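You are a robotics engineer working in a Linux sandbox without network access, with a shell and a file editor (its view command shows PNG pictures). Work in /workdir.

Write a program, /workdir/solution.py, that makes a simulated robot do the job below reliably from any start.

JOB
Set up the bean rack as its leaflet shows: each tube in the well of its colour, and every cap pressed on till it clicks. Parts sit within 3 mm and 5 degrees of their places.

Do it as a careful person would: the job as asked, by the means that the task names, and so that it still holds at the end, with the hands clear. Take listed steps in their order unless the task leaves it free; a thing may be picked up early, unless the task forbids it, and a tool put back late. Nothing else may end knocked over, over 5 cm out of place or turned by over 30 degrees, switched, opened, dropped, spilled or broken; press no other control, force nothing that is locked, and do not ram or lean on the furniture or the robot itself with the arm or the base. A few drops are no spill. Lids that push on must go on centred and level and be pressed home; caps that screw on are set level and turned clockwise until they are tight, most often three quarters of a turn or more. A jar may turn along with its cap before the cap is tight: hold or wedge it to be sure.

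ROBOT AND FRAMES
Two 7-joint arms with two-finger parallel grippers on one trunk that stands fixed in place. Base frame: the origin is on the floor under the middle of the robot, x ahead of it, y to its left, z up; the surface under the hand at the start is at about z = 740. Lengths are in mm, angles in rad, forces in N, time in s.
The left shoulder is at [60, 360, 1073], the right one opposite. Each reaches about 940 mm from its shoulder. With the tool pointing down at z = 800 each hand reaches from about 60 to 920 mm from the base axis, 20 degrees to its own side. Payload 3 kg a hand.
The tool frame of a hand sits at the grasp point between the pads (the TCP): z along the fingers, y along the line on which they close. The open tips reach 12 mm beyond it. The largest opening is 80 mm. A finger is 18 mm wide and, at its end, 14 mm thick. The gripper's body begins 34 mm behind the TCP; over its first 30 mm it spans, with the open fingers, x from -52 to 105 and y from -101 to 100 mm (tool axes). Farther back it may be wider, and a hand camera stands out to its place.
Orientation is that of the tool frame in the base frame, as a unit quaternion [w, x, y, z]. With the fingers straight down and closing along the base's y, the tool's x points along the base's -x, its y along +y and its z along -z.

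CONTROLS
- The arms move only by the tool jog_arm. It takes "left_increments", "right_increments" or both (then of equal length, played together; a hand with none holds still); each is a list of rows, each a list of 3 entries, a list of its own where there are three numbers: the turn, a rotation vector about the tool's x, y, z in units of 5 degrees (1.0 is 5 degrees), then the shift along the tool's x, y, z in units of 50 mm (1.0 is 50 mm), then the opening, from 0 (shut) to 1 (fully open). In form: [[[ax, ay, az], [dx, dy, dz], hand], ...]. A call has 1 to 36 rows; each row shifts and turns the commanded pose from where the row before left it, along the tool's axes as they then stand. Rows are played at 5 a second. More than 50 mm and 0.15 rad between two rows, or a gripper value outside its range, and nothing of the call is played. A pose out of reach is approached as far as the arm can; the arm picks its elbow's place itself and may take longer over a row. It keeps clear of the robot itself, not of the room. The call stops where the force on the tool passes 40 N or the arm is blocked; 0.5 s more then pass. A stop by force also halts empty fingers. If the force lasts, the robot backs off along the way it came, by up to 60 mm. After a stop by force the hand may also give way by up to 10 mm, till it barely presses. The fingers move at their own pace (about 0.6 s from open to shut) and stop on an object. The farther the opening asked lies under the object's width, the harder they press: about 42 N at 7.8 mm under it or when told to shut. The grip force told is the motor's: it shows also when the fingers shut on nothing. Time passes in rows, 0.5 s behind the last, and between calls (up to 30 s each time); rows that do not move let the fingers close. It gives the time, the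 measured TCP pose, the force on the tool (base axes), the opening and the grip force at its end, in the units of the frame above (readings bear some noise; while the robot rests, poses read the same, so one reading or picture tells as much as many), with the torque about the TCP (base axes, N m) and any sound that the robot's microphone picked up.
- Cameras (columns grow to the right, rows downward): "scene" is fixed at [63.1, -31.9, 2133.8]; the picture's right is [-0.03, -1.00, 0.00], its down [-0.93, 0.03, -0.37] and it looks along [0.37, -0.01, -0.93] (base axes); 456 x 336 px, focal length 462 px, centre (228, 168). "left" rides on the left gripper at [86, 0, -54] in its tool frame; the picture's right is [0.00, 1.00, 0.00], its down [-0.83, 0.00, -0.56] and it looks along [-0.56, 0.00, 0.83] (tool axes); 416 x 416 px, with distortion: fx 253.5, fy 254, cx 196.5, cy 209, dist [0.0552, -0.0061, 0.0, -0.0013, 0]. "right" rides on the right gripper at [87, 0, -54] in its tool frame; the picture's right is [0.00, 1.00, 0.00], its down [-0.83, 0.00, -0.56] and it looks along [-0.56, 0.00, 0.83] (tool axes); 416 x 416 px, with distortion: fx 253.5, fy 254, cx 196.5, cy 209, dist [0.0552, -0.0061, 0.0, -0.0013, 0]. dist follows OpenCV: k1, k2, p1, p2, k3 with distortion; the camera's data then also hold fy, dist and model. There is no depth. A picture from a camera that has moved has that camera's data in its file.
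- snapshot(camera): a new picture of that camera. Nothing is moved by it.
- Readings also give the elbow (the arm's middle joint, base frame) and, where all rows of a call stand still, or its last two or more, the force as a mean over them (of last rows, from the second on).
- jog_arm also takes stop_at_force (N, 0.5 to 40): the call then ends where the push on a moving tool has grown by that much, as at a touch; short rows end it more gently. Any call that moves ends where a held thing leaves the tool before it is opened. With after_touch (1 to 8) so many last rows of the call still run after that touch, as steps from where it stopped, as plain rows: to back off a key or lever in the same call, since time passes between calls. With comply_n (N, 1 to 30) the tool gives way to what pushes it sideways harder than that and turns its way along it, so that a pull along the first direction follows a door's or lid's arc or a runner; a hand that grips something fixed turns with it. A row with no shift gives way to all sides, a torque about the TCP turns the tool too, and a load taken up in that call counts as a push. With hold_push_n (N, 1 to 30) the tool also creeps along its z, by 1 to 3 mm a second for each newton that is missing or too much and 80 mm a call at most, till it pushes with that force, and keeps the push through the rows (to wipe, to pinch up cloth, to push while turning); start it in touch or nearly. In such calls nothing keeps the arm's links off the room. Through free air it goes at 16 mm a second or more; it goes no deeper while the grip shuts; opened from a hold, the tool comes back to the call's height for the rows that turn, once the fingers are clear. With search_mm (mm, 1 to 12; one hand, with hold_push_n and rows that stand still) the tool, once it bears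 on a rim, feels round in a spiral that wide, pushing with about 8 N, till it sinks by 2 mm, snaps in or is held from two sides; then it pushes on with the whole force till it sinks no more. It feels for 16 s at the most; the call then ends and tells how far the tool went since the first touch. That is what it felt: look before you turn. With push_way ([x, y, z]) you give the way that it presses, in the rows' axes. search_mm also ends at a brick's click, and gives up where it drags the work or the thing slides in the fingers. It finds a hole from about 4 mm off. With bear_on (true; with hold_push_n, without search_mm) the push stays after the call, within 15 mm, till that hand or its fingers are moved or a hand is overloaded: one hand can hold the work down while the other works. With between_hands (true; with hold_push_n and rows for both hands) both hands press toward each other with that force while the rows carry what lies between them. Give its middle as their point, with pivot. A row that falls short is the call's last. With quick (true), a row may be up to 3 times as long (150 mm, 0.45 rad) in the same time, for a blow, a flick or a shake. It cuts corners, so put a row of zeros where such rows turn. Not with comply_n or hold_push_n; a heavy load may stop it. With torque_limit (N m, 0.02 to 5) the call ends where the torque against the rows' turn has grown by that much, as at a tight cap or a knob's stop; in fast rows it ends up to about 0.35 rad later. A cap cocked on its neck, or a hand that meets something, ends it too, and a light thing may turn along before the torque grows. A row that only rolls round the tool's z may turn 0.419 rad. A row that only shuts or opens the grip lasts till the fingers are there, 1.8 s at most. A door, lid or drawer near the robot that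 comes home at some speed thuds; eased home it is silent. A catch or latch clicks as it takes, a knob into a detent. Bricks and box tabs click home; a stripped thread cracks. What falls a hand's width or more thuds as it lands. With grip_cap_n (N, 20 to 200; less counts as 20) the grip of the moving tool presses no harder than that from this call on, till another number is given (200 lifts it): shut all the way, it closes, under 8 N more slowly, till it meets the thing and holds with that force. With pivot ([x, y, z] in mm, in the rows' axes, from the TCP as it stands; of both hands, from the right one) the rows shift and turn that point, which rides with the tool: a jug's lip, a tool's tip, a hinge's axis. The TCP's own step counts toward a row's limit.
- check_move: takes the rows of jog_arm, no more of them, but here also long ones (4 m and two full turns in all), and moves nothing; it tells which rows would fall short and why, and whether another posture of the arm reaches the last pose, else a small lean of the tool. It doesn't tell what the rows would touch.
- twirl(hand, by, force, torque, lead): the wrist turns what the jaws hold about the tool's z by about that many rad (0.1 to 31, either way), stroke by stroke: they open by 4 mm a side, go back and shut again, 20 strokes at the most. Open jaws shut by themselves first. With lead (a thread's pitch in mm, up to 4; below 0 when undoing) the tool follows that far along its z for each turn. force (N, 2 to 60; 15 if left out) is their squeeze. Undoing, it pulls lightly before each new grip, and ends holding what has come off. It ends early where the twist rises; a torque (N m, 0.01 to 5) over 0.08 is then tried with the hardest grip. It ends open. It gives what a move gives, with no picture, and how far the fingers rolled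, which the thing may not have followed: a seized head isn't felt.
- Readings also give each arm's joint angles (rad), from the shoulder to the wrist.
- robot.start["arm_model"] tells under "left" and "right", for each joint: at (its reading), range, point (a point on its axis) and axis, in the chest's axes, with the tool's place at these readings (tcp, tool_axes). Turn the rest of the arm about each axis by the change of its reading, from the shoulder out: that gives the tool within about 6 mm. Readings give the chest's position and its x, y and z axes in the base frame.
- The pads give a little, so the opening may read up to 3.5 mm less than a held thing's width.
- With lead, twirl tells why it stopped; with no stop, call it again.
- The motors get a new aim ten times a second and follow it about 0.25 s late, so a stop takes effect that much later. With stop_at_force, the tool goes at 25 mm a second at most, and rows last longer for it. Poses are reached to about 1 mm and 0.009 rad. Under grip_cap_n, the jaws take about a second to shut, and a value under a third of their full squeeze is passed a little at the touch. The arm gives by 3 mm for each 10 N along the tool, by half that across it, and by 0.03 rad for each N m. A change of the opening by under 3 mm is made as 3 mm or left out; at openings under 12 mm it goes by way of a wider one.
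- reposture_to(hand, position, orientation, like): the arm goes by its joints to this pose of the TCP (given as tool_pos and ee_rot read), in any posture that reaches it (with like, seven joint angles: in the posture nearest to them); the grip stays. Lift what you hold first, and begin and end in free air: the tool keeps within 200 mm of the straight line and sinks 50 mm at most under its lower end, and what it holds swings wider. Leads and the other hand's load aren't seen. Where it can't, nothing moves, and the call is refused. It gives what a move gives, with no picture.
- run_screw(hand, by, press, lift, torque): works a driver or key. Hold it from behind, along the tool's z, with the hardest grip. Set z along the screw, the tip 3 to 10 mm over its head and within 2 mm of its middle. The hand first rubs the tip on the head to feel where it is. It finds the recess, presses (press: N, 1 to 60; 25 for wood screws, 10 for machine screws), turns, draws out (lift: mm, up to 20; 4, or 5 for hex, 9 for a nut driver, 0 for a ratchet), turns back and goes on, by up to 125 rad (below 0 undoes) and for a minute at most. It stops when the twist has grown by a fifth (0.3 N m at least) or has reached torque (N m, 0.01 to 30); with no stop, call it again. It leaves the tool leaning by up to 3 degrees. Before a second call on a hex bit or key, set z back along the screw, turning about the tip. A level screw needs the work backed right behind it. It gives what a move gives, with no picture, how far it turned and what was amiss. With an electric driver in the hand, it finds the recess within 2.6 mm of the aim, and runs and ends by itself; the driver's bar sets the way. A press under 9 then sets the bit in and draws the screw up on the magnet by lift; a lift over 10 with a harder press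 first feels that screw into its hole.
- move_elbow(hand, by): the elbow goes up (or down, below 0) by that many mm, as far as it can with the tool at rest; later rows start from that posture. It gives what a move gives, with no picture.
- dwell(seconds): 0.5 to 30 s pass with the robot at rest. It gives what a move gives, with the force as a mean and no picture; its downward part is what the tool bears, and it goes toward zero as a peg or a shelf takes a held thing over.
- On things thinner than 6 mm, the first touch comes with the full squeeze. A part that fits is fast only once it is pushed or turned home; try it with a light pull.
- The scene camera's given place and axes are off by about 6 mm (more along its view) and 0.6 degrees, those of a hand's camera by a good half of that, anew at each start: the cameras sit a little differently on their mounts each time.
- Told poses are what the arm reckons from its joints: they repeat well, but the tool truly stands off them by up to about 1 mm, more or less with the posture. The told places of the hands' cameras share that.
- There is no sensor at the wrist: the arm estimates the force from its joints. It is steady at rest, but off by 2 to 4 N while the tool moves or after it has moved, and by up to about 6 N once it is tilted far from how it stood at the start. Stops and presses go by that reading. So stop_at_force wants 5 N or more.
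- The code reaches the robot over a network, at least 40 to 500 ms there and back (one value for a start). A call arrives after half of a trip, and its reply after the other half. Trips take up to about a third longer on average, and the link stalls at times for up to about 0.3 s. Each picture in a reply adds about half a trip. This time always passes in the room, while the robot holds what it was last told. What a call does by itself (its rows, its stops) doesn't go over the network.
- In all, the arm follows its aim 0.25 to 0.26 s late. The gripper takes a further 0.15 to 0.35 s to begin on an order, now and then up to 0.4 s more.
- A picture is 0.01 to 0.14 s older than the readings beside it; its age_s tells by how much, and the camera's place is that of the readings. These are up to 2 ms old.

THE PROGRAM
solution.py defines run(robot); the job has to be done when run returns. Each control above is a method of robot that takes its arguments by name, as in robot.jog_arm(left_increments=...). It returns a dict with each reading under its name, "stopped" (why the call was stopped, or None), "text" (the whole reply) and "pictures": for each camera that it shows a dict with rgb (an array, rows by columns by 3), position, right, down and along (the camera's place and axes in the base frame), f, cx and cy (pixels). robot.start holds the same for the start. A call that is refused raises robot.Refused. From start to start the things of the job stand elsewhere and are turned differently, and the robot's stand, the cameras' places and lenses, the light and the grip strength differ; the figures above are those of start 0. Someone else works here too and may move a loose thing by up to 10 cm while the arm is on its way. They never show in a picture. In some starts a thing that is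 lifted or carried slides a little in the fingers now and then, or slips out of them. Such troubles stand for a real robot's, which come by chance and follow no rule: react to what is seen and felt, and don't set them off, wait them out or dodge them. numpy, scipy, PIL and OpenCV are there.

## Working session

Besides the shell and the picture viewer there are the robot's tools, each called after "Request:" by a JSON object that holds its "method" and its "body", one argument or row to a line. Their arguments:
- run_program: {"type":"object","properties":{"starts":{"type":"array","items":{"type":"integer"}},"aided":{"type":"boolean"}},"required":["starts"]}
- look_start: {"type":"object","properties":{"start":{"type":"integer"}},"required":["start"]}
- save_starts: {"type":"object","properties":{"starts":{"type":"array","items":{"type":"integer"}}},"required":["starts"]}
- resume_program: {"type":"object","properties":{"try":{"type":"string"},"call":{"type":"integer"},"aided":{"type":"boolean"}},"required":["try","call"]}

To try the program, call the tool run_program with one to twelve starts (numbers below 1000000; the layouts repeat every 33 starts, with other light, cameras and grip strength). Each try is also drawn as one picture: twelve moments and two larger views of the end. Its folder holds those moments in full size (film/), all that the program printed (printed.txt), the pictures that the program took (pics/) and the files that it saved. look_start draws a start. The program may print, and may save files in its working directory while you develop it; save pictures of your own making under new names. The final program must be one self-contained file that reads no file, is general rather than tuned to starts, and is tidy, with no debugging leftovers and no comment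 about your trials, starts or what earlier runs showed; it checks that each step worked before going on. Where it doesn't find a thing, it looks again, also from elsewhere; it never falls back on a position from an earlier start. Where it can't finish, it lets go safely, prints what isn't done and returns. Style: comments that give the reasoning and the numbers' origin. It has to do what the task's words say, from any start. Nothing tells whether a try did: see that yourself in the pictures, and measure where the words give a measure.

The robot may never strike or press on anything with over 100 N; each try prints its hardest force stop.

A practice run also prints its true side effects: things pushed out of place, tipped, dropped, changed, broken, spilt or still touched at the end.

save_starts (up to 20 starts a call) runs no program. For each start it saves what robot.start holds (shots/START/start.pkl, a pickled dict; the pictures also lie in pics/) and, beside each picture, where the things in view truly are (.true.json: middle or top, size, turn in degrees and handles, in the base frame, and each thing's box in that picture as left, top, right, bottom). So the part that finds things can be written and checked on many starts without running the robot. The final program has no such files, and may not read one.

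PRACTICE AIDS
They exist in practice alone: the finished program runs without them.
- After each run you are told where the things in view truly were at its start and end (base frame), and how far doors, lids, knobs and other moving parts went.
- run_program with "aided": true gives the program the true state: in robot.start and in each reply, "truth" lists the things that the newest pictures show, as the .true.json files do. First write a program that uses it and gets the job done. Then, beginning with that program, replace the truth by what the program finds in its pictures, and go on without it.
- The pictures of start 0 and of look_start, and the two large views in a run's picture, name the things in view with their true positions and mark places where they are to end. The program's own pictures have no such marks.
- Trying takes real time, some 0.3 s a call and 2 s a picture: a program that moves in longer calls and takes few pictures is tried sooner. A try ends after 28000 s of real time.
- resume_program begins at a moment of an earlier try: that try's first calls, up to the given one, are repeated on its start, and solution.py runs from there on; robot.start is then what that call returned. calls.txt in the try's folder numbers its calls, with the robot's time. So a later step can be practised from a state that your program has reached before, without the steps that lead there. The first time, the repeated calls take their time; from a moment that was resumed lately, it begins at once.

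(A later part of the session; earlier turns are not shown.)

```bash
cd /workdir && ls && cat src/a_head.py src/a_parts.py src/b_arms.py
```

```text
cam0.py
core.py
data
dev_survey.py
devlib.py
geo.pkl
geo_fit.py
lib0.py
mont.py
pics
runs
shots
solution.py
src
start0
t.py
t2.py
truth.py
v
"""Sets up the bean rack in the leaflet's order: base, guide bar, tubes, caps.

Lengths are in mm, forces in N, angles in rad. Poses are 4 x 4 matrices in the robot's base frame.
"""
import itertools

import cv2
import numpy as np
from scipy.ndimage import gaussian_filter1d, maximum_filter
from scipy.spatial.transform import Rotation

HANDS = ("left", "right")
SIDE = {"left": 1, "right": -1}
OTHER = {"left": "right", "right": "left"}
X, Y, Z = np.eye(3)
DOWN = np.diag([-1.0, 1.0, -1.0])  # fingers down, camera on the robot's side
DEG = np.pi / 180


class Trouble(Exception):
    """A step did not work out."""


# ---------------------------------------------------------------- geometry

def unit(v):
    return v / (np.linalg.norm(v, axis=-1, keepdims=True) + 1e-12)


def turn(rotvec):
    return cv2.Rodrigues(np.asarray(rotvec, float))[0]


def rotvec(R):
    return Rotation.from_matrix(R).as_rotvec()


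def pose(position=(0, 0, 0), R=np.eye(3)):
    T = np.eye(4)
    T[:3, :3], T[:3, 3] = R, position
    return T


def nudge(step):
    """The pose of a six-vector: a shift, then a rotation vector."""
    return pose(step[:3], turn(step[3:]))


def inverse(T):
    return pose(-T[:3, :3].T @ T[:3, 3], T[:3, :3].T)


def apply(T, points):
    return np.asarray(points, float) @ T[:3, :3].T + T[:3, 3]


def shifted(T, by):
    return pose(T[:3, 3] + by, T[:3, :3])


def swing(a, b):
    """The rotation vector of the shortest turn from direction a to direction b."""
    axis = np.cross(a, b)
    return unit(axis) * np.arctan2(np.linalg.norm(axis), a @ b)


def axes(z, x):
    """A rotation with this z axis and its x axis as near to x as can be."""
    z = unit(np.asarray(z, float))
    x = unit(x - z * (z @ x))
    return np.column_stack([x, np.cross(z, x), z])


def heading(yaw):
    return np.array([np.cos(yaw), np.sin(yaw), 0.0])


def tool_pose(position, yaw=0.0, tilt=0.0):
    """Fingers down, turned about the vertical, then tilted about their closing line (above 0: camera up)."""
    return pose(position, turn(Z * yaw) @ DOWN @ turn(Y * tilt))


def lean_and_yaw(T):
    lean = swing(-Z, T[:3, 2])
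    x = turn(-lean) @ T[:3, 0]
    return lean, np.arctan2(-x[1], -x[0])


def segment(A, B, step, long_way=False):
    """Poses from A (left out) to B, a row apart. The wrist may roll the long way round."""
    (lean_a, yaw_a), (lean_b, yaw_b) = lean_and_yaw(A), lean_and_yaw(B)
    roll = (yaw_b - yaw_a + np.pi) % (2 * np.pi) - np.pi
    if long_way:
        roll -= np.sign(roll) * 2 * np.pi
    way = B[:3, 3] - A[:3, 3]
    angle = abs(roll) + np.linalg.norm(lean_b - lean_a)
    count = int(np.ceil(max(1, np.linalg.norm(way) / step, angle / 0.14)))  # a row may turn 0.15 rad
    return [pose(A[:3, 3] + way * t, turn(lean_a + (lean_b - lean_a) * t) @ turn(Z * (yaw_a + roll * t)) @ DOWN)
            for t in np.arange(1, count + 1) / count]


# ---------------------------------------------------------------- the things of the job
# All sizes were measured in calibrated hand-camera pictures.

TABLE = 740.0
BOARD = TABLE + 16
COLOURS = ("red", "yellow", "green", "blue", "purple")  # the wells' order along x, and the leaflet's order
PITCH = 50.0

# Base: origin on the wooden block, over the middle well; the labels lie towards -y.
BASE_HEIGHT = 19.0
WELL_RADIUS, WELL_DEPTH = 15.9, 7.0
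BLOCK_HALF = (121.0, 23.0)
LABEL_Y, LABEL_HALF = -34.0, (21.0, 8.5)
POST_X, SHOULDER, PIN_TOP = 132.0, 32.0, 46.0

# Bar: origin in the middle of its upper face. It starts on two rests, 75 mm before the board's middle.
BAR_HALF, BAR_THICK = (143.0, 23.0), 10.0
HOLE_RADIUS, PIN_HOLE_RADIUS = 15.7, 4.6
BAR_ON_RESTS = BOARD + 9 + BAR_THICK
BAR_SEAT = pose(Z * (SHOULDER + BAR_THICK))

# Tube: origin in its middle, z towards the foil. The beans end 9 mm above the band and 22 mm below it.
TUBE_RADIUS, TUBE_HALF, FOIL_RADIUS = 15.0, 47.5, 14.4
BAND = (-22.5, 30.5)
BAND_MIDDLE = sum(BAND) / 2

# Cap: origin in its middle, z towards the closed end.
CAP_RADIUS, CAP_HALF = 18.0, 9.0

# Bands and labels as (hue in degrees, its tolerance, least saturation). Wood has hue 30 and stays under 0.6.
PAINT = {"red": (2, 14, 0.48), "yellow": (46, 13, 0.68), "green": (118, 38, 0.3),
         "blue": (222, 20, 0.44), "purple": (282, 28, 0.3)}


def well_x(colour):
    return PITCH * (COLOURS.index(colour) - 2)


def hand_boxes(gap):
    """The hand in its tool frame, as (low corner, high corner): tips and shanks of the fingers, then the rest."""
    fingers = [((-9, 0, -7), (9, 15, 12)), ((-10, 6, -17), (10, 22, -7)), ((-11, 10, -36), (11, 28, -17))]
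    boxes = [np.sort((np.array(box) + Y * gap / 2) * (1, side, 1), axis=0) for box in fingers for side in (-1, 1)]
    return boxes + [np.array(box, float) for box in (
        ((-28, -102, -105), (28, 102, -34)),    # body
        ((-53, -16, -72), (-28, 16, -35)),      # box on its back
        ((28, -7, -100), (76, 7, -68)),         # camera stalk
        ((72, -16, -90), (106, 16, -42)),       # camera
        ((-60, -60, -170), (60, 60, -105)))]    # flange


# ---------------------------------------------------------------- arms

class Chain:
    """The joints of one arm, to foresee whether it can follow a path."""

    def __init__(self, model, chest):
        self.at, self.range = np.array(model["at"]), np.array(model["range"])
        self.point = apply(chest, model["point"])
        self.axis = unit(np.array(model["axis"]) @ chest[:3, :3].T)
        self.tool = chest @ pose(model["tcp"], np.array(model["tool_axes"]).T)

    def forward(self, q):
        """The tool's pose, and each joint's point and axis."""
        R, p, points, directions = np.eye(3), np.zeros(3), [], []
        for point, axis, angle in zip(self.point, self.axis, q - self.at):
            points.append(R @ point + p)
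            directions.append(R @ axis)
            R = R @ turn(axis * angle)
            p = points[-1] - R @ point
        return pose(p, R) @ self.tool, np.array(points), np.array(directions)

    def follow(self, q, path):
        """Joint angles along the path by least joint motion, or None where a joint or the reach runs out."""
        track = []
        for goal in path:
            for _ in range(8):
                T, points, directions = self.forward(q)
                error = np.r_[(goal[:3, 3] - T[:3, 3]) / 300,
                              cv2.Rodrigues(goal[:3, :3] @ T[:3, :3].T)[0].ravel()]
                if np.linalg.norm(error) < 0.004:
                    break
                J = np.vstack([np.cross(directions, T[:3, 3] - points).T / 300, directions.T])
                q = q + J.T @ np.linalg.solve(J @ J.T + 2e-3 * np.eye(6), error)
                q = np.clip(q, self.range[:, 0] + 0.1, self.range[:, 1] - 0.1)
                q[3] = max(q[3], 0.65)  # a straighter elbow is singular and feels forces badly
            else:
                return None
            track.append(q)
        return track


class Arms:
    """Moves the arms and keeps their newest readings."""

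    def __init__(self, robot):
        self.robot, self.readings = robot, dict(robot.start)
        chest = pose(robot.start["chest position"], np.array(robot.start["chest axes"]).T)
        self.chain = {h: Chain(robot.start["arm_model"][h], chest) for h in HANDS}
        self.aim = {h: self.pose(h) for h in HANDS}
        self.opening = {h: min(self.gap(h), 80.0) for h in HANDS}

    def pose(self, hand):
        w, x, y, z = self.readings[hand + "_ee_rot"]
        return pose(self.readings[hand + "_tool_pos"], Rotation.from_quat([x, y, z, w]).as_matrix())

    def joints(self, hand):
        return np.array(self.readings[hand + "_joint angles"])

    def gap(self, hand):
        return self.readings[hand + "_finger_gap"]

    def force(self, hand):
        return np.array(self.readings[hand + "_force"])

    def rows(self, hand, path):
        rows, last = [], self.aim[hand]
        for T in path:
            step = inverse(last) @ T
            rows.append([(rotvec(step[:3, :3]) / (5 * DEG)).tolist(), (step[:3, 3] / 50).tolist(),
                         self.opening[hand] / 80])
            last = T
        return rows

    def play(self, hand, path, **options):
        """Plays the path. Returns the last reply; a stop ends it early."""
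        for first in range(0, len(path), 36):
            part = path[first:first + 36]
            reply = self.robot.jog_arm(**{hand + "_increments": self.rows(hand, part)}, **options)
            self.readings.update(reply)
            # Rows add to the commanded pose, which is known unless the arm was stopped or gave way.
            miss = inverse(part[-1]) @ self.pose(hand)
            astray = np.linalg.norm(miss[:3, 3]) > 3 or np.linalg.norm(rotvec(miss[:3, :3])) > 1.5 * DEG
            gave_way = "hold_push_n" in options or "comply_n" in options
            self.aim[hand] = self.pose(hand) if reply["stopped"] or astray or gave_way else part[-1]
            if reply["stopped"]:
                break
        return reply

    def line(self, hand, goal, step=40, **options):
        return self.play(hand, segment(self.aim[hand], goal, step), **options)

    def grip(self, hand, opening, **options):
        self.opening[hand] = opening
        return self.play(hand, [self.aim[hand]], **options)
```

```bash
cd /workdir && cat src/c_vision.py src/d_find.py
```

```text
# ---------------------------------------------------------------- pictures

def ramp(value, low, high):
    return np.clip((value - low) / (high - low), 0, 1)


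def corners(box):
    return np.array(list(itertools.product(*np.transpose(box))), float)


class View:
    """One picture of a hand camera, with the maps that the searches read."""

    def __init__(self, picture, hand, tool, gap, mounts):
        self.hand, self.tool, self.mounts = hand, tool, mounts
        self.told = pose(picture["position"], axes(picture["along"], np.array(picture["right"])))
        self.focal = np.array([picture["f"], picture.get("fy", picture["f"])])
        self.centre = np.array([picture["cx"], picture["cy"]])
        self.dist = np.array(picture.get("dist", np.zeros(5)), float)
        self.rgb = picture["rgb"].astype(np.float32)
        smooth = cv2.GaussianBlur(self.rgb, (0, 0), 0.8)
        hue, self.saturation, _ = cv2.split(cv2.cvtColor((smooth + 3) / 258, cv2.COLOR_RGB2HSV))
        self.light = np.log(smooth.mean(2) + 8)
        self.paint = {name: ramp(np.abs((hue - middle + 180) % 360 - 180), spread + 3, spread - 3)
                      * ramp(self.saturation, least - 0.07, least + 0.03)
                      for name, (middle, spread, least) in PAINT.items()}
        self.wood = ramp(np.abs(hue - 32), 22, 16) * ramp(self.saturation, 0.2, 0.3) * ramp(self.saturation, 0.75, 0.68)
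        self.free = np.zeros(self.light.shape, np.float32)
        self.free[2:-2, 2:-2] = 1
        for box in hand_boxes(gap)[:6]:
            # 2 mm of margin, but none on the pads' side, where a held thing shows
            self.hide(apply(tool, corners(box + [[-2, 0, -1], [2, 0, 0]])))

    @property
    def camera(self):
        return self.told @ self.mounts[self.hand]

    def hide(self, points):
        """Takes the picture of a convex body out of use."""
        pixels = self.project(points, limit=3)
        if np.isfinite(pixels).all():
            cv2.fillConvexPoly(self.free, cv2.convexHull(np.round(pixels).astype(np.int32)), 0)

    def project(self, points, limit=1.4):
        """Pixels of the points; not a number behind the camera and far outside the picture."""
        local = apply(inverse(self.camera), points)
        xy = local[..., :2] / np.where(local[..., 2:] > 10, local[..., 2:], np.nan)
        x, y = xy[..., 0], xy[..., 1]
        k1, k2, p1, p2, k3 = self.dist
        r2 = x * x + y * y
        r2 = np.where(r2 < limit ** 2, np.minimum(r2, 2), np.nan)
        scale = 1 + r2 * (k1 + r2 * (k2 + r2 * k3))
        bent = np.stack([x * scale + 2 * p1 * x * y + p2 * (r2 + 2 * x * x),
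                         y * scale + 2 * p2 * x * y + p1 * (r2 + 2 * y * y)], -1)
        return bent * self.focal + self.centre

    def on_level(self, pixel, height):
        """Where the pixel's ray meets a level plane."""
        K = np.array([[self.focal[0], 0, self.centre[0]], [0, self.focal[1], self.centre[1]], [0, 0, 1]])
        ray = self.camera[:3, :3] @ np.r_[cv2.undistortPoints(np.float64([[pixel]]), K, self.dist).ravel(), 1]
        return self.camera[:3, 3] + ray * (height - self.camera[2, 3]) / min(ray[2], -1e-3)

    def scale(self, point):
        """Pixels per mm at the point."""
        return self.focal[0] / np.linalg.norm(point - self.camera[:3, 3], axis=-1)

    def read(self, image, points):
        """The image's values at the points, and whether each is in sight."""
        pixels = self.project(points)
        return sample(image, pixels), sample(self.free, pixels) > 0.99


def sample(image, pixels):
    """Bilinear values; 0 outside the image."""
    flat = np.nan_to_num(pixels.reshape(-1, 2), nan=-9).astype(np.float32)
    rows = np.concatenate([flat, np.zeros((1024 - len(flat) % 1024, 2), np.float32)]).reshape(-1, 1024, 2)
    values = cv2.remap(image, rows, None, cv2.INTER_LINEAR).reshape((-1,) + image.shape[2:])
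    return values[:len(flat)].reshape(pixels.shape[:-1] + image.shape[2:])


# ---------------------------------------------------------------- outlines, and fitting them to edges
# An outline gives, for a camera at `eye` in the thing's frame, pieces (points, tangents, outward ways, kind).
# The kind says what the edge looks like going outward: "fall" gets darker, a colour's name leaves that colour,
# "any" is any change.

def ring(radius, z=0.0, count=24, x=0.0):
    way = np.array([heading(a) for a in (np.arange(count) + 0.5) * 2 * np.pi / count])
    return way * radius + (x, 0, z), np.cross(Z, way), way


def hole(x, radius, count=20):
    points, tangents, way = ring(radius, 0, count, x)
    return points, tangents, -way, "fall"


def rectangle(middle, half, counts):
    points, tangents, ways = [], [], []
    for (along, across), count, sign in itertools.product(((0, 1), (1, 0)), [counts], (-1, 1)):
        for t in np.linspace(-0.85, 0.85, count[along]):
            tangents.append(np.eye(3)[along])
            ways.append(np.eye(3)[across] * sign)
            points.append(middle + tangents[-1] * t * half[along] + ways[-1] * half[across])
    return np.array(points), np.array(tangents), np.array(ways)


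def part(piece, keep, kind):
    return piece[0][keep], piece[1][keep], piece[2][keep], kind


def faces(piece, eye):
    """Whether the side wall at each point is turned to the eye."""
    return ((eye - piece[0]) * piece[2]).sum(1) > 0


def flanks(eye, radius, heights, kind):
    """The two straight sides of a cylinder round z."""
    spread = np.arccos(min(1, radius / max(np.hypot(eye[0], eye[1]), 1e-6)))
    ways = np.repeat([heading(np.arctan2(eye[1], eye[0]) + s * spread) for s in (-1, 1)], len(heights), axis=0)
    piece = ways * radius + np.outer(np.tile(heights, 2), Z), np.tile(Z, (len(ways), 1)), ways
    return part(piece, np.full(len(ways), spread > 0.5), kind)


def plank_outline(half, holes):
    """Where a plank's side is in sight, its upper edge hardly shows, so that edge is left out."""
    edge = rectangle(np.zeros(3), half, (18, 4))
    return lambda eye: holes + [part(edge, ~faces(edge, eye), "fall")]


bar_outline = plank_outline(BAR_HALF, [hole(well_x(c), HOLE_RADIUS) for c in COLOURS]
                            + [hole(s * POST_X, PIN_HOLE_RADIUS, 8) for s in (-1, 1)])
block_outline = plank_outline(BLOCK_HALF, [hole(well_x(c), WELL_RADIUS) for c in COLOURS])
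LABELS = [rectangle(np.array([well_x(c), LABEL_Y, -WELL_DEPTH]), LABEL_HALF, (5, 3)) + (c,) for c in COLOURS]


def base_outline(eye):
    # From behind, the block hides the labels' inner edges.
    return block_outline(eye) + [part(p, (p[2][:, 1] < 0.5) | (eye[1] < 0.2 * eye[2]), p[3]) for p in LABELS]


def tube_outline(colour, foil=False):
    def outline(eye):
        pieces = [flanks(eye, TUBE_RADIUS, np.linspace(BAND[0] + 4, BAND[1] - 4, 10), colour)]
        for z, way in zip(BAND, (-Z, Z)):
            points, tangents, radial = ring(TUBE_RADIUS, z, 32)
            square_on = (unit(eye - points) * radial).sum(1) > 0.15
            pieces.append(part((points, tangents, np.tile(way, (32, 1))), square_on, colour))
        if foil and eye[2] > TUBE_HALF + 15:
            pieces.append(ring(FOIL_RADIUS, TUBE_HALF, 32) + ("any",))
        return pieces
    return outline


def cap_outline(eye):
    """The rim turned to the eye, the far rim where the wall is in sight, and the flanks."""
    up = np.sign(eye[2])
    near, far = ring(CAP_RADIUS, up * CAP_HALF, 36), ring(CAP_RADIUS, -up * CAP_HALF, 36)
    return [part(near, ~faces(near, eye), "white"), part(near, faces(near, eye), "any"),
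            part(far, faces(far, eye), "white"), flanks(eye, CAP_RADIUS, (-5, 0, 5), "white")]


def edge_strength(view, pixels, kind):
    """How much of an edge of this kind lies at each place of the search lines (0.5 px apart)."""
    slope = gaussian_filter1d(sample(view.rgb, pixels), 1.6, axis=1, order=1, mode="nearest") * 2
    if kind == "fall":
        return -slope.mean(2)
    if kind == "white":  # against wood, blue falls the most; against the grey board, red does
        return np.maximum(-slope[..., 2], np.maximum(-slope[..., 0], slope[..., 0] - slope[..., 2]))
    strength = np.sqrt((slope ** 2).mean(2))
    if kind in PAINT:
        paint = np.pad(sample(view.paint[kind], pixels), ((0, 0), (6, 6)), "edge")
        strength *= np.clip(paint[:, :-12] - paint[:, 12:], 0, 1)
    return strength


def find_edges(view, outline, T, reach):
    """Looks across the outline, `reach` mm to either side.

    Returns for each point in sight: how it moves across its edge with a nudge of T (px), how far its edge lies
    (px) and whether one was found.
    """
    span = np.ceil(np.clip(reach * view.scale(T[:3, 3]), 1.5, 20))
    steps = np.arange(-span - 1, span + 1.1, 0.5)
    slopes, misses, found = [np.zeros((0, 6))], [np.zeros(0)], [np.zeros(0, bool)]
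    for points, tangents, ways, kind in outline(inverse(T)[:3] @ view.camera[:, 3]):
        pixels, along, outward, *moved = view.project(apply(T, points + 0.1 * np.array(
            [0 * points, tangents, ways] + [0 * points + axis for axis in (X, Y, Z)])))
        normal = unit((along - pixels) @ [[0, 1], [-1, 0]])
        normal *= np.sign(((outward - pixels) * normal).sum(1))[:, None]
        lines = pixels[:, None] + steps[:, None] * normal[:, None]
        clear = sample(view.free, lines) > 0.99
        seen = clear[:, np.abs(steps) <= 2].all(1)
        if not seen.any():
            continue
        strength = edge_strength(view, lines[seen], kind)
        inner = strength[:, 1:-1]
        peaks = (inner > strength[:, :-2]) & (inner >= strength[:, 2:]) & clear[seen][:, 1:-1]
        best = (inner * peaks / (1 + (steps[1:-1] / span) ** 2)).argmax(1)
        row = np.arange(len(best))
        before, top, after = (strength[row, best + k] for k in range(3))
        misses.append(steps[best + 1] + 0.25 * (before - after) / np.minimum(before - 2 * top + after, -1e-6))
        found.append(peaks[row, best] & (top > 2.5))
        shift = ((np.array(moved) - pixels) * normal).sum(2).T[seen] / 0.1
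        slopes.append(np.hstack([shift, np.cross(points[seen], shift)]))
    return np.vstack(slopes), np.concatenate(misses), np.concatenate(found)


EDGE_NOISE = 0.5                                   # px; neighbouring points err alike
ARM_NOISE = np.diag([0.4] * 3 + [0.08 * DEG] * 3) ** 2  # how far one picture's told pose is off against another's
FREE = np.array([30, 30, 30, 0.3, 0.3, 0.3])


def equations(edges, step, tolerance):
    """One picture's normal equations for a nudge, with stray edges weighted down."""
    slopes, misses, found = edges
    weights = found / (1 + ((misses - slopes @ step) / tolerance) ** 2) ** 2 / EDGE_NOISE ** 2
    H, g = slopes.T @ (slopes * weights[:, None]), slopes.T @ (weights * misses)
    fade = np.linalg.inv(np.eye(6) + H @ ARM_NOISE)
    return fade @ H, fade @ g


def fit(views, outline, start, slack=FREE, reaches=(8, 5, 3, 2, 1.5)):
    """Fits a pose, held to `start` within `slack` (in the thing's axes).

    Returns it, the share of its outline that lies on edges, and how many points of it were in sight.
    """
    T, prior = start, np.diag(1 / np.asarray(slack, float) ** 2)
    for reach in reaches:
        edges = [find_edges(view, outline, T, reach) for view in views]
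        drift = inverse(start) @ T
        pull = -prior @ np.r_[drift[:3, 3], rotvec(drift[:3, :3])]
        step = np.zeros(6)
        for share in (1, 0.6, 0.4, 0.3):
            parts = [equations(e, step, max(0.9, share * reach * v.scale(T[:3, 3]))) for e, v in zip(edges, views)]
            step = np.linalg.solve(prior + sum(H for H, _ in parts), pull + sum(g for _, g in parts))
        T = T @ nudge(step)
    hits = np.concatenate([found & (np.abs(misses - slopes @ step) < max(1.2, 0.5 * reach * view.scale(T[:3, 3])))
                           for view, (slopes, misses, found) in zip(views, edges)])
    return T, hits.sum() / max(len(hits), 1), len(hits)


def calibrate(views, things, mounts):
    """Finds how the cameras really sit on the hands, from things (outline, pose, slack) seen from many sides."""
    poses = [T for _, T, _ in things]
    slack = np.concatenate([[3] * 3 + [0.4 * DEG] * 3] * 2 + [s for _, _, s in things])
    total = np.zeros(len(slack))
    for reach in (8, 5, 3, 2, 2):
        A, b = np.diag(1 / slack ** 2), -total / slack ** 2
        for view, (k, (outline, _, _)) in itertools.product(views, enumerate(things)):
            edges = find_edges(view, outline, poses[k], reach)
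            if edges[2].sum() < 40:
                continue
            # Moving the camera looks like moving the thing the other way.
            relative = inverse(poses[k]) @ view.camera
            R, p = relative[:3, :3], relative[:3, 3]
            link = np.zeros((6, len(slack)))
            first = 6 * HANDS.index(view.hand)
            link[:, first:first + 6] = -np.block([[R, np.cross(p, R.T).T], [0 * R, R]])
            link[:, 12 + 6 * k:18 + 6 * k] = np.eye(6)
            H, g = equations(edges, np.zeros(6), max(1.2, 0.5 * reach * view.scale(poses[k][:3, 3])))
            A, b = A + link.T @ H @ link, b + link.T @ g
        step = np.linalg.solve(A, b)
        total += step
        for hand, change in zip(HANDS, step[:12].reshape(2, 6)):
            mounts[hand] = mounts[hand] @ nudge(change)
        poses = [T @ nudge(change) for T, change in zip(poses, step[12:].reshape(-1, 6))]
    return poses


# ---------------------------------------------------------------- finding the things

CELL = 3.0
WORK_AREA = ((200, -560), (1060, 620))
LEVEL = np.array([30, 30, 0.5, 0.2 * DEG, 0.2 * DEG, 0.3])  # slack of a thing that stands flat at a known height


class Plan:
    """A plan of part of the table, onto which pictures are laid at a chosen height."""

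    def __init__(self, near=None, radius=170):
        low, high = WORK_AREA if near is None else (near[:2] - radius, near[:2] + radius)
        self.low = np.array(low, float)
        self.grid = np.stack(np.meshgrid(np.arange(low[0], high[0], CELL), np.arange(low[1], high[1], CELL)), -1)

    def points(self, height):
        return np.dstack([self.grid, np.full(self.grid.shape[:2], height)])

    def fuse(self, views, height, measure):
        """The mean over the views of measure(view, pixels); steep views count the most, and one alone less."""
        points, total, weight = self.points(height), 0, 0.15
        for view in views:
            pixels = view.project(points)
            share = cv2.erode(sample(view.free, pixels), np.ones((7, 7))) * unit(view.camera[:3, 3] - points)[..., 2] ** 2
            total, weight = total + share * measure(view, pixels), weight + share
        return (total / weight).astype(np.float32)

    def at(self, image, points):
        return sample(image, (points[..., :2] - self.low) / CELL)

    def peaks(self, image, height, least, count):
        top = (image == maximum_filter(image, 7)) & (image > least)
        return self.points(height)[top][np.argsort(-image[top])[:count]]


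def annulus_mean(image, inner, outer):
    n = int(outer / CELL)
    radius = CELL * np.hypot(*np.mgrid[-n:n + 1, -n:n + 1])
    kernel = ((radius >= inner) & (radius <= outer)).astype(np.float32)
    return cv2.filter2D(image, -1, kernel / kernel.sum())


def best_row(plan, maps, height):
    """The best row of five marks a pitch apart, mark k being read in maps[k]: (score, pose of its middle)."""
    ways = np.array([heading(a) for a in np.arange(0, 360, 2) * DEG])
    best = 0.0, None
    for k, image in enumerate(maps):
        for peak in plan.peaks(image, height, 0.1, 10):
            scores = np.mean([np.sqrt(plan.at(m, peak + ways * PITCH * (j - k)).clip(0)) for j, m in enumerate(maps)], 0)
            way = ways[scores.argmax()]
            if scores.max() > best[0]:
                best = scores.max(), pose(peak + way * PITCH * (2 - k), axes(Z, way))
    return best


def find_base(views, near=None, outline=base_outline):
    """The base, by its row of coloured labels."""
    plan, results = Plan(near, 280), []
    for support in (BOARD, TABLE):
        height = support + BASE_HEIGHT - WELL_DEPTH
        maps = [annulus_mean(plan.fuse(views, height, lambda v, px: sample(v.paint[c], px)), 0, 9) for c in COLOURS]
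        score, row = best_row(plan, maps, height)
        if score > 0.3:
            results.append(fit(views, outline, row @ pose((0, -LABEL_Y, WELL_DEPTH)), reaches=(12, 10, 8, 6)))
    T, share, _ = max(results, key=lambda r: r[1], default=(None, 0, 0))
    return T if share > 0.4 else None


def find_bar(views, base, near=None):
    """The loose bar, by its row of dark holes in wood."""
    def holes(view, pixels):
        light = sample(view.light, pixels)
        depth = annulus_mean(light, 18, 22) - annulus_mean(light, 0, 11)
        return np.clip(depth, 0, 0.6) * annulus_mean(sample(view.wood, pixels), 18, 22) ** 2

    plan, results = Plan(near, 280), []
    for height in (BAR_ON_RESTS, BOARD + BAR_THICK, TABLE + BAR_THICK):
        local = apply(inverse(base), plan.points(height))
        off_base = (np.abs(local[..., 0]) > 130) | (np.abs(local[..., 1]) > 25)
        score, row = best_row(plan, [plan.fuse(views, height, holes) * off_base] * 5, height)
        if score > 0.25:
            results.append(fit(views, bar_outline, row, reaches=(10, 8, 6)))
    T, share, _ = max(results, key=lambda r: r[1], default=(None, 0, 0))
    return T if share > 0.4 else None


def band_scores(views, colour, poses):
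    """For each pose, how well the band would be of the colour and its surroundings not: 0 to 1."""
    middles, axis = np.array([T[:3, 3] for T in poses]), np.array([T[:3, 2] for T in poses])
    # (angle round the tube from the eye, radius, height)
    inside = [(a, TUBE_RADIUS, z) for a in (-0.8, 0, 0.8) for z in np.linspace(BAND[0] + 5, BAND[1] - 5, 5)]
    outside = [(a, TUBE_RADIUS + 6, z) for a in (-1.5, 1.5) for z in np.linspace(BAND[0] + 5, BAND[1] - 5, 3)]
    outside += [(a, TUBE_RADIUS, z) for a in (-0.5, 0, 0.5) for z in (BAND[0] - 8, BAND[1] + 8)]
    angle, radius, height = np.array(inside + outside).T[..., None]
    total, weight = 0, 0.25
    for view in views:
        sight = unit(view.camera[:3, 3] - middles)
        across = np.cross(axis, sight)
        side, front = unit(across)[:, None], unit(np.cross(across, axis))[:, None]
        paint, seen = view.read(view.paint[colour], middles[:, None] + height * axis[:, None]
                                + radius * (np.cos(angle) * front + np.sin(angle) * side))
        share = seen.all(1) * (across ** 2).sum(1) * np.minimum(view.scale(middles), 1)
        score = paint[:, :len(inside)].mean(1) - 1.5 * paint[:, len(inside):].mean(1)
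        total, weight = total + share * score.clip(0), weight + share
    return total / weight


def foil_end_lead(views, T):
    """How much lighter it is beyond the band's upper end than beyond its lower, where the beans go on."""
    middle, axis, total, weight = apply(T, Z * BAND_MIDDLE), T[:3, 2], 0, 0.02
    for view in views:
        sight = unit(view.camera[:3, 3] - middle)
        side = unit(np.cross(axis, sight))
        front, levels = np.cross(side, axis), []
        for end in (1, -1):
            tip = middle + end * axis * 42  # between where the beans would end above the band and below it
            outermost = -np.sign(end * axis @ (view.camera[:3, 3] - tip)) * front * 9
            levels.append(view.read(view.light, tip + outermost + np.outer((-4, 0, 4), side)))
        if levels[0][1].all() and levels[1][1].all():
            share = (1 - (sight @ axis) ** 2) ** 2 * min(view.scale(middle), 1.5) ** 2
            total, weight = total + share * (levels[0][0].mean() - levels[1][0].mean()), weight + share
    return total / weight


def is_upright(T):
    return T[2, 2] > 0.7


def settle_tube(views, colour, T):
    """Fits a tube near T. A lying one gets its z towards the foil."""
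    if is_upright(T):
        return fit(views, tube_outline(colour), pose(T[:3, 3]), (30, 30, 1, 0.5 * DEG, 0.5 * DEG, 0.01))
    slack = (1.5, 30, 30, 0.5, 3 * DEG, 0.01)
    T, share, count = fit(views, tube_outline(colour), pose(T[:3, 3], axes(T[:3, 2], Z)), slack)
    if foil_end_lead(views, T) < 0:
        T = T @ pose(2 * BAND_MIDDLE * Z, turn(np.pi * X))
    return T, share, count


def find_tube(views, colour, near=None, radius=170):
    """A loose tube, by its band: each patch of the colour suggests poses, and all views judge them."""
    guesses = []
    for view in views:
        mask = cv2.morphologyEx((view.paint[colour] * view.free > 0.5).astype(np.uint8), cv2.MORPH_CLOSE, np.ones((3, 3)))
        _, _, stats, centroids = cv2.connectedComponentsWithStats(mask)
        for area, pixel in zip(stats[1:, cv2.CC_STAT_AREA], centroids[1:]):
            spot = view.on_level(pixel, BOARD + 20)
            inside = (spot[:2] > WORK_AREA[0]).all() and (spot[:2] < WORK_AREA[1]).all()
            if inside and 250 < area / view.scale(spot) ** 2 < 4500:  # a band shows 30 x 53 mm, more when it stands
                for support in (TABLE, BOARD):
                    guesses.append(pose(view.on_level(pixel, support + TUBE_HALF + BAND_MIDDLE) - Z * BAND_MIDDLE))
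                    middle = view.on_level(pixel, support + TUBE_RADIUS)
                    guesses += [pose(middle - heading(a) * BAND_MIDDLE, axes(heading(a), Z))
                                for a in np.arange(0, 180, 15) * DEG]
    guesses = [T for T in guesses if near is None or np.linalg.norm(T[:2, 3] - near[:2]) < radius]
    if not guesses:
        return None
    tried, results = [], []
    for k in np.argsort(-band_scores(views, colour, guesses)):
        if len(tried) < 5 and all(np.linalg.norm(guesses[k][:3, 3] - T[:3, 3]) > 12 for T in tried):
            tried.append(guesses[k])
            T, share, _ = settle_tube(views, colour, guesses[k])
            results.append((band_scores(views, colour, [T])[0] * share, T))
    score, T = max(results, key=lambda r: r[0])
    DBG.append(sorted([round(float(r[0]),2) for r in results])[::-1])
    return T if score > 0.15 else None
DBG=[]
```

```bash
cd /workdir && cat devlib.py dev_survey.py t.py t2.py truth.py mont.py; ls runs | head -50
```

```text
import sys,glob,pickle,json,re,time
src=''.join(open(f).read() for f in sorted(glob.glob('/workdir/src/*.py')))
open('/workdir/core.py','w').write(src)
from core import *
import core
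np.set_printoptions(suppress=True,precision=1,linewidth=200)
from truth import truth as _truth
def truth(s):
    s%=33;T=_truth(s)
    if s<7: T+= [t for t in _truth(s+33) if not any(u['name']==t['name'] for u in T)]
    return T
def load(d):
    D=pickle.load(open(d+'/log.pkl','rb'));return D
def surveys(): return [(int(d.split('start')[1]),d) for d in sorted(glob.glob('runs/007_*'))]
def views_of(log,mounts=None):
    m=mounts or {h:np.eye(4) for h in HANDS}
    return [View(l['picture'],l['hand'],l['tool'],l['gap'],m) for l in log],m
def draw(v,items,scale=2):
    im=cv2.resize(v.rgb[...,::-1].astype(np.uint8),None,fx=scale,fy=scale,interpolation=cv2.INTER_CUBIC)
    for outline,T in items:
        for p in outline(inverse(T)[:3]@v.camera[:,3]):
            if len(p[0]):
                q=v.project(apply(T,p[0]));ok=sample(v.free,q)>.99
                for u,o in zip(q,ok):
                    if np.isfinite(u).all(): cv2.circle(im,tuple(np.round(((u+.5)*scale-.5)*8).astype(int)),8,(0,255,0) if o else (0,0,255),-1,cv2.LINE_AA,3)
    return im
def get(T,n): return [t for t in T if t['name'].startswith(n)]
def yawof(v): return np.degrees(np.arctan2(v[1],v[0]))
import pickle,time
SURVEY=[(520,240,1010,0,0),(700,250,1010,0,10),(700,230,990,-90,0),(560,100,1000,-160,0),(500,110,980,-70,25),(560,20,990,0,0),(660,140,1000,55,0)]
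def run(robot):
    a=Arms(robot);log=[]
    for h in HANDS:
        s=SIDE[h]
        o=OTHER[h]
        a.line(o,tool_pose((450,-s*400,1050)))
        for x,y,z,yaw,tilt in SURVEY:
            T=tool_pose((x,s*y,z),s*yaw*DEG,tilt*DEG);path=segment(a.aim[h],T,45)
            tr=a.chain[h].follow(a.joints(h),path)
            r=a.play(h,path)
            e=inverse(T)@a.pose(h)
            p=robot.snapshot(camera=h)
            log.append(dict(hand=h,picture=p['pictures'][h],tool=a.pose(h),gap=a.gap(h),q=a.joints(h)))
    pickle.dump(dict(log=log,start=robot.start),open('log.pkl','wb'))
from devlib import *
cal={}
for s,d in surveys():
    T=truth(s);t0=time.time();V,m=views_of(load(d)['log'])
    b=find_base(V);t1=time.time();a=find_bar(V,b);t2=time.time()
    b,a=calibrate(V,[(base_outline,b,FREE),(bar_outline,a,FREE)],m);t3=time.time()
    tb=get(T,'bean rack base')[0];ta=get(T,'oak')[0]
    print(s,'base',apply(b,[0,-6,13.5])-tb['centre'],round((yawof(b[:,0])-tb['yaw']+180)%360-180,1),'bar',apply(a,[0,0,-5])-ta['centre'],rotvec(a[:3,:3]@turn(-Z*np.arctan2(a[1,0],a[0,0])))/DEG,[round(fit(V,o,p,reaches=(2,))[1],2) for o,p in((base_outline,b),(bar_outline,a))],*[np.r_[m[h][:3,3],rotvec(m[h][:3,:3])/DEG] for h in HANDS],'%.1f %.1f %.1f'%(t1-t0,t2-t1,t3-t2))
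    cal[s]=(m,b,a);o=''
    for c in COLOURS:
        P=find_tube(V,c);t=get(T,c+' bean')[0]
        o+=f" {c} "+('NONE' if P is None else str(P[:3,3]-t['centre'])+('' if is_upright(P) else f" dir{(yawof(P[:,2])-t['yaw']+180)%360-180:.0f} lead{foil_end_lead(V,P):.2f}"))+str(DBG[-1][:2])
    print('   ',o,'%.1f'%(time.time()-t3))
pickle.dump(cal,open('data/cal.pkl','wb'))
from devlib import *
cal=pickle.load(open('data/cal.pkl','rb'))
for s,d in surveys():
    m,b,a=cal[s];V,m=views_of(load(d)['log'],m);o=[]
    for v in V: v.raw=v.rgb.copy()
    for h in HANDS:
      for g in(1,1.5,2.2):
        r=[]
        for v in V:
            if v.hand!=h: continue
            v.rgb=(v.raw/128)**g*128/g
            sl,mi,fo=find_edges(v,lambda e:[hole(well_x(c),WELL_RADIUS) for c in COLOURS],b,3)
            if fo.sum()>60:r.append(mi[fo].mean())
        o.append(np.mean(r))
    print(s,np.round(o,2).tolist())
import json,glob,pickle
def truth(s):
    T=[]
    for c in('scene','left','right'):
        for t in json.load(open(f'shots/{s}/pics/000_{c}.true.json'))['things']:
            if not any(u['name']==t['name'] and u['centre']==t['centre'] for u in T): T.append(t)
    return T
if __name__=='__main__':
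  import sys
  for s in range(int(sys.argv[1]),int(sys.argv[2])):
    T=truth(s); d=pickle.load(open(f'shots/{s}/start.pkl','rb'))
    o=[]
    for t in T:
        n=t['name'].replace(' bean tube','').replace('bean rack ','').replace('oak guide ','').replace('tube ','').replace('rack parts ','')
        c=t['centre']
        o.append(f"{n}({c[0]:.0f},{c[1]:.0f},{c[2]:.0f}"+(f" y{t['yaw']:.0f}" if 'yaw' in t and (t.get('tilt') not in(0,180) or n in('base','bar','board','leaflet')) else '')+(f" T{t['tilt']}" if t.get('tilt') else '')+')')
    print(s,' '.join(o))
import sys,cv2,numpy as np
def mont(files,out,cols,scale=1,crop=None):
    ims=[]
    for f in files:
        im=cv2.imread(f) if isinstance(f,str) else f
        if crop: im=im[crop[1]:crop[3],crop[0]:crop[2]]
        im=cv2.resize(im,None,fx=scale,fy=scale,interpolation=cv2.INTER_CUBIC)
        ims.append(im)
    h=max(i.shape[0] for i in ims);w=max(i.shape[1] for i in ims)
    rows=(len(ims)+cols-1)//cols
    M=np.zeros((rows*h,cols*w,3),np.uint8)
    for k,i in enumerate(ims):
        M[k//cols*h:k//cols*h+i.shape[0],k%cols*w:k%cols*w+i.shape[1]]=i
    cv2.imwrite(out,M)
if __name__=='__main__':
    mont(sys.argv[4:],sys.argv[1],int(sys.argv[2]),float(sys.argv[3]))
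002_start1
004_start0
005_start7
006_start5
007_start34
007_start35
007_start36
007_start38
007_start41
007_start42
007_start45
007_start46
007_start48
007_start49
007_start53
007_start59
```

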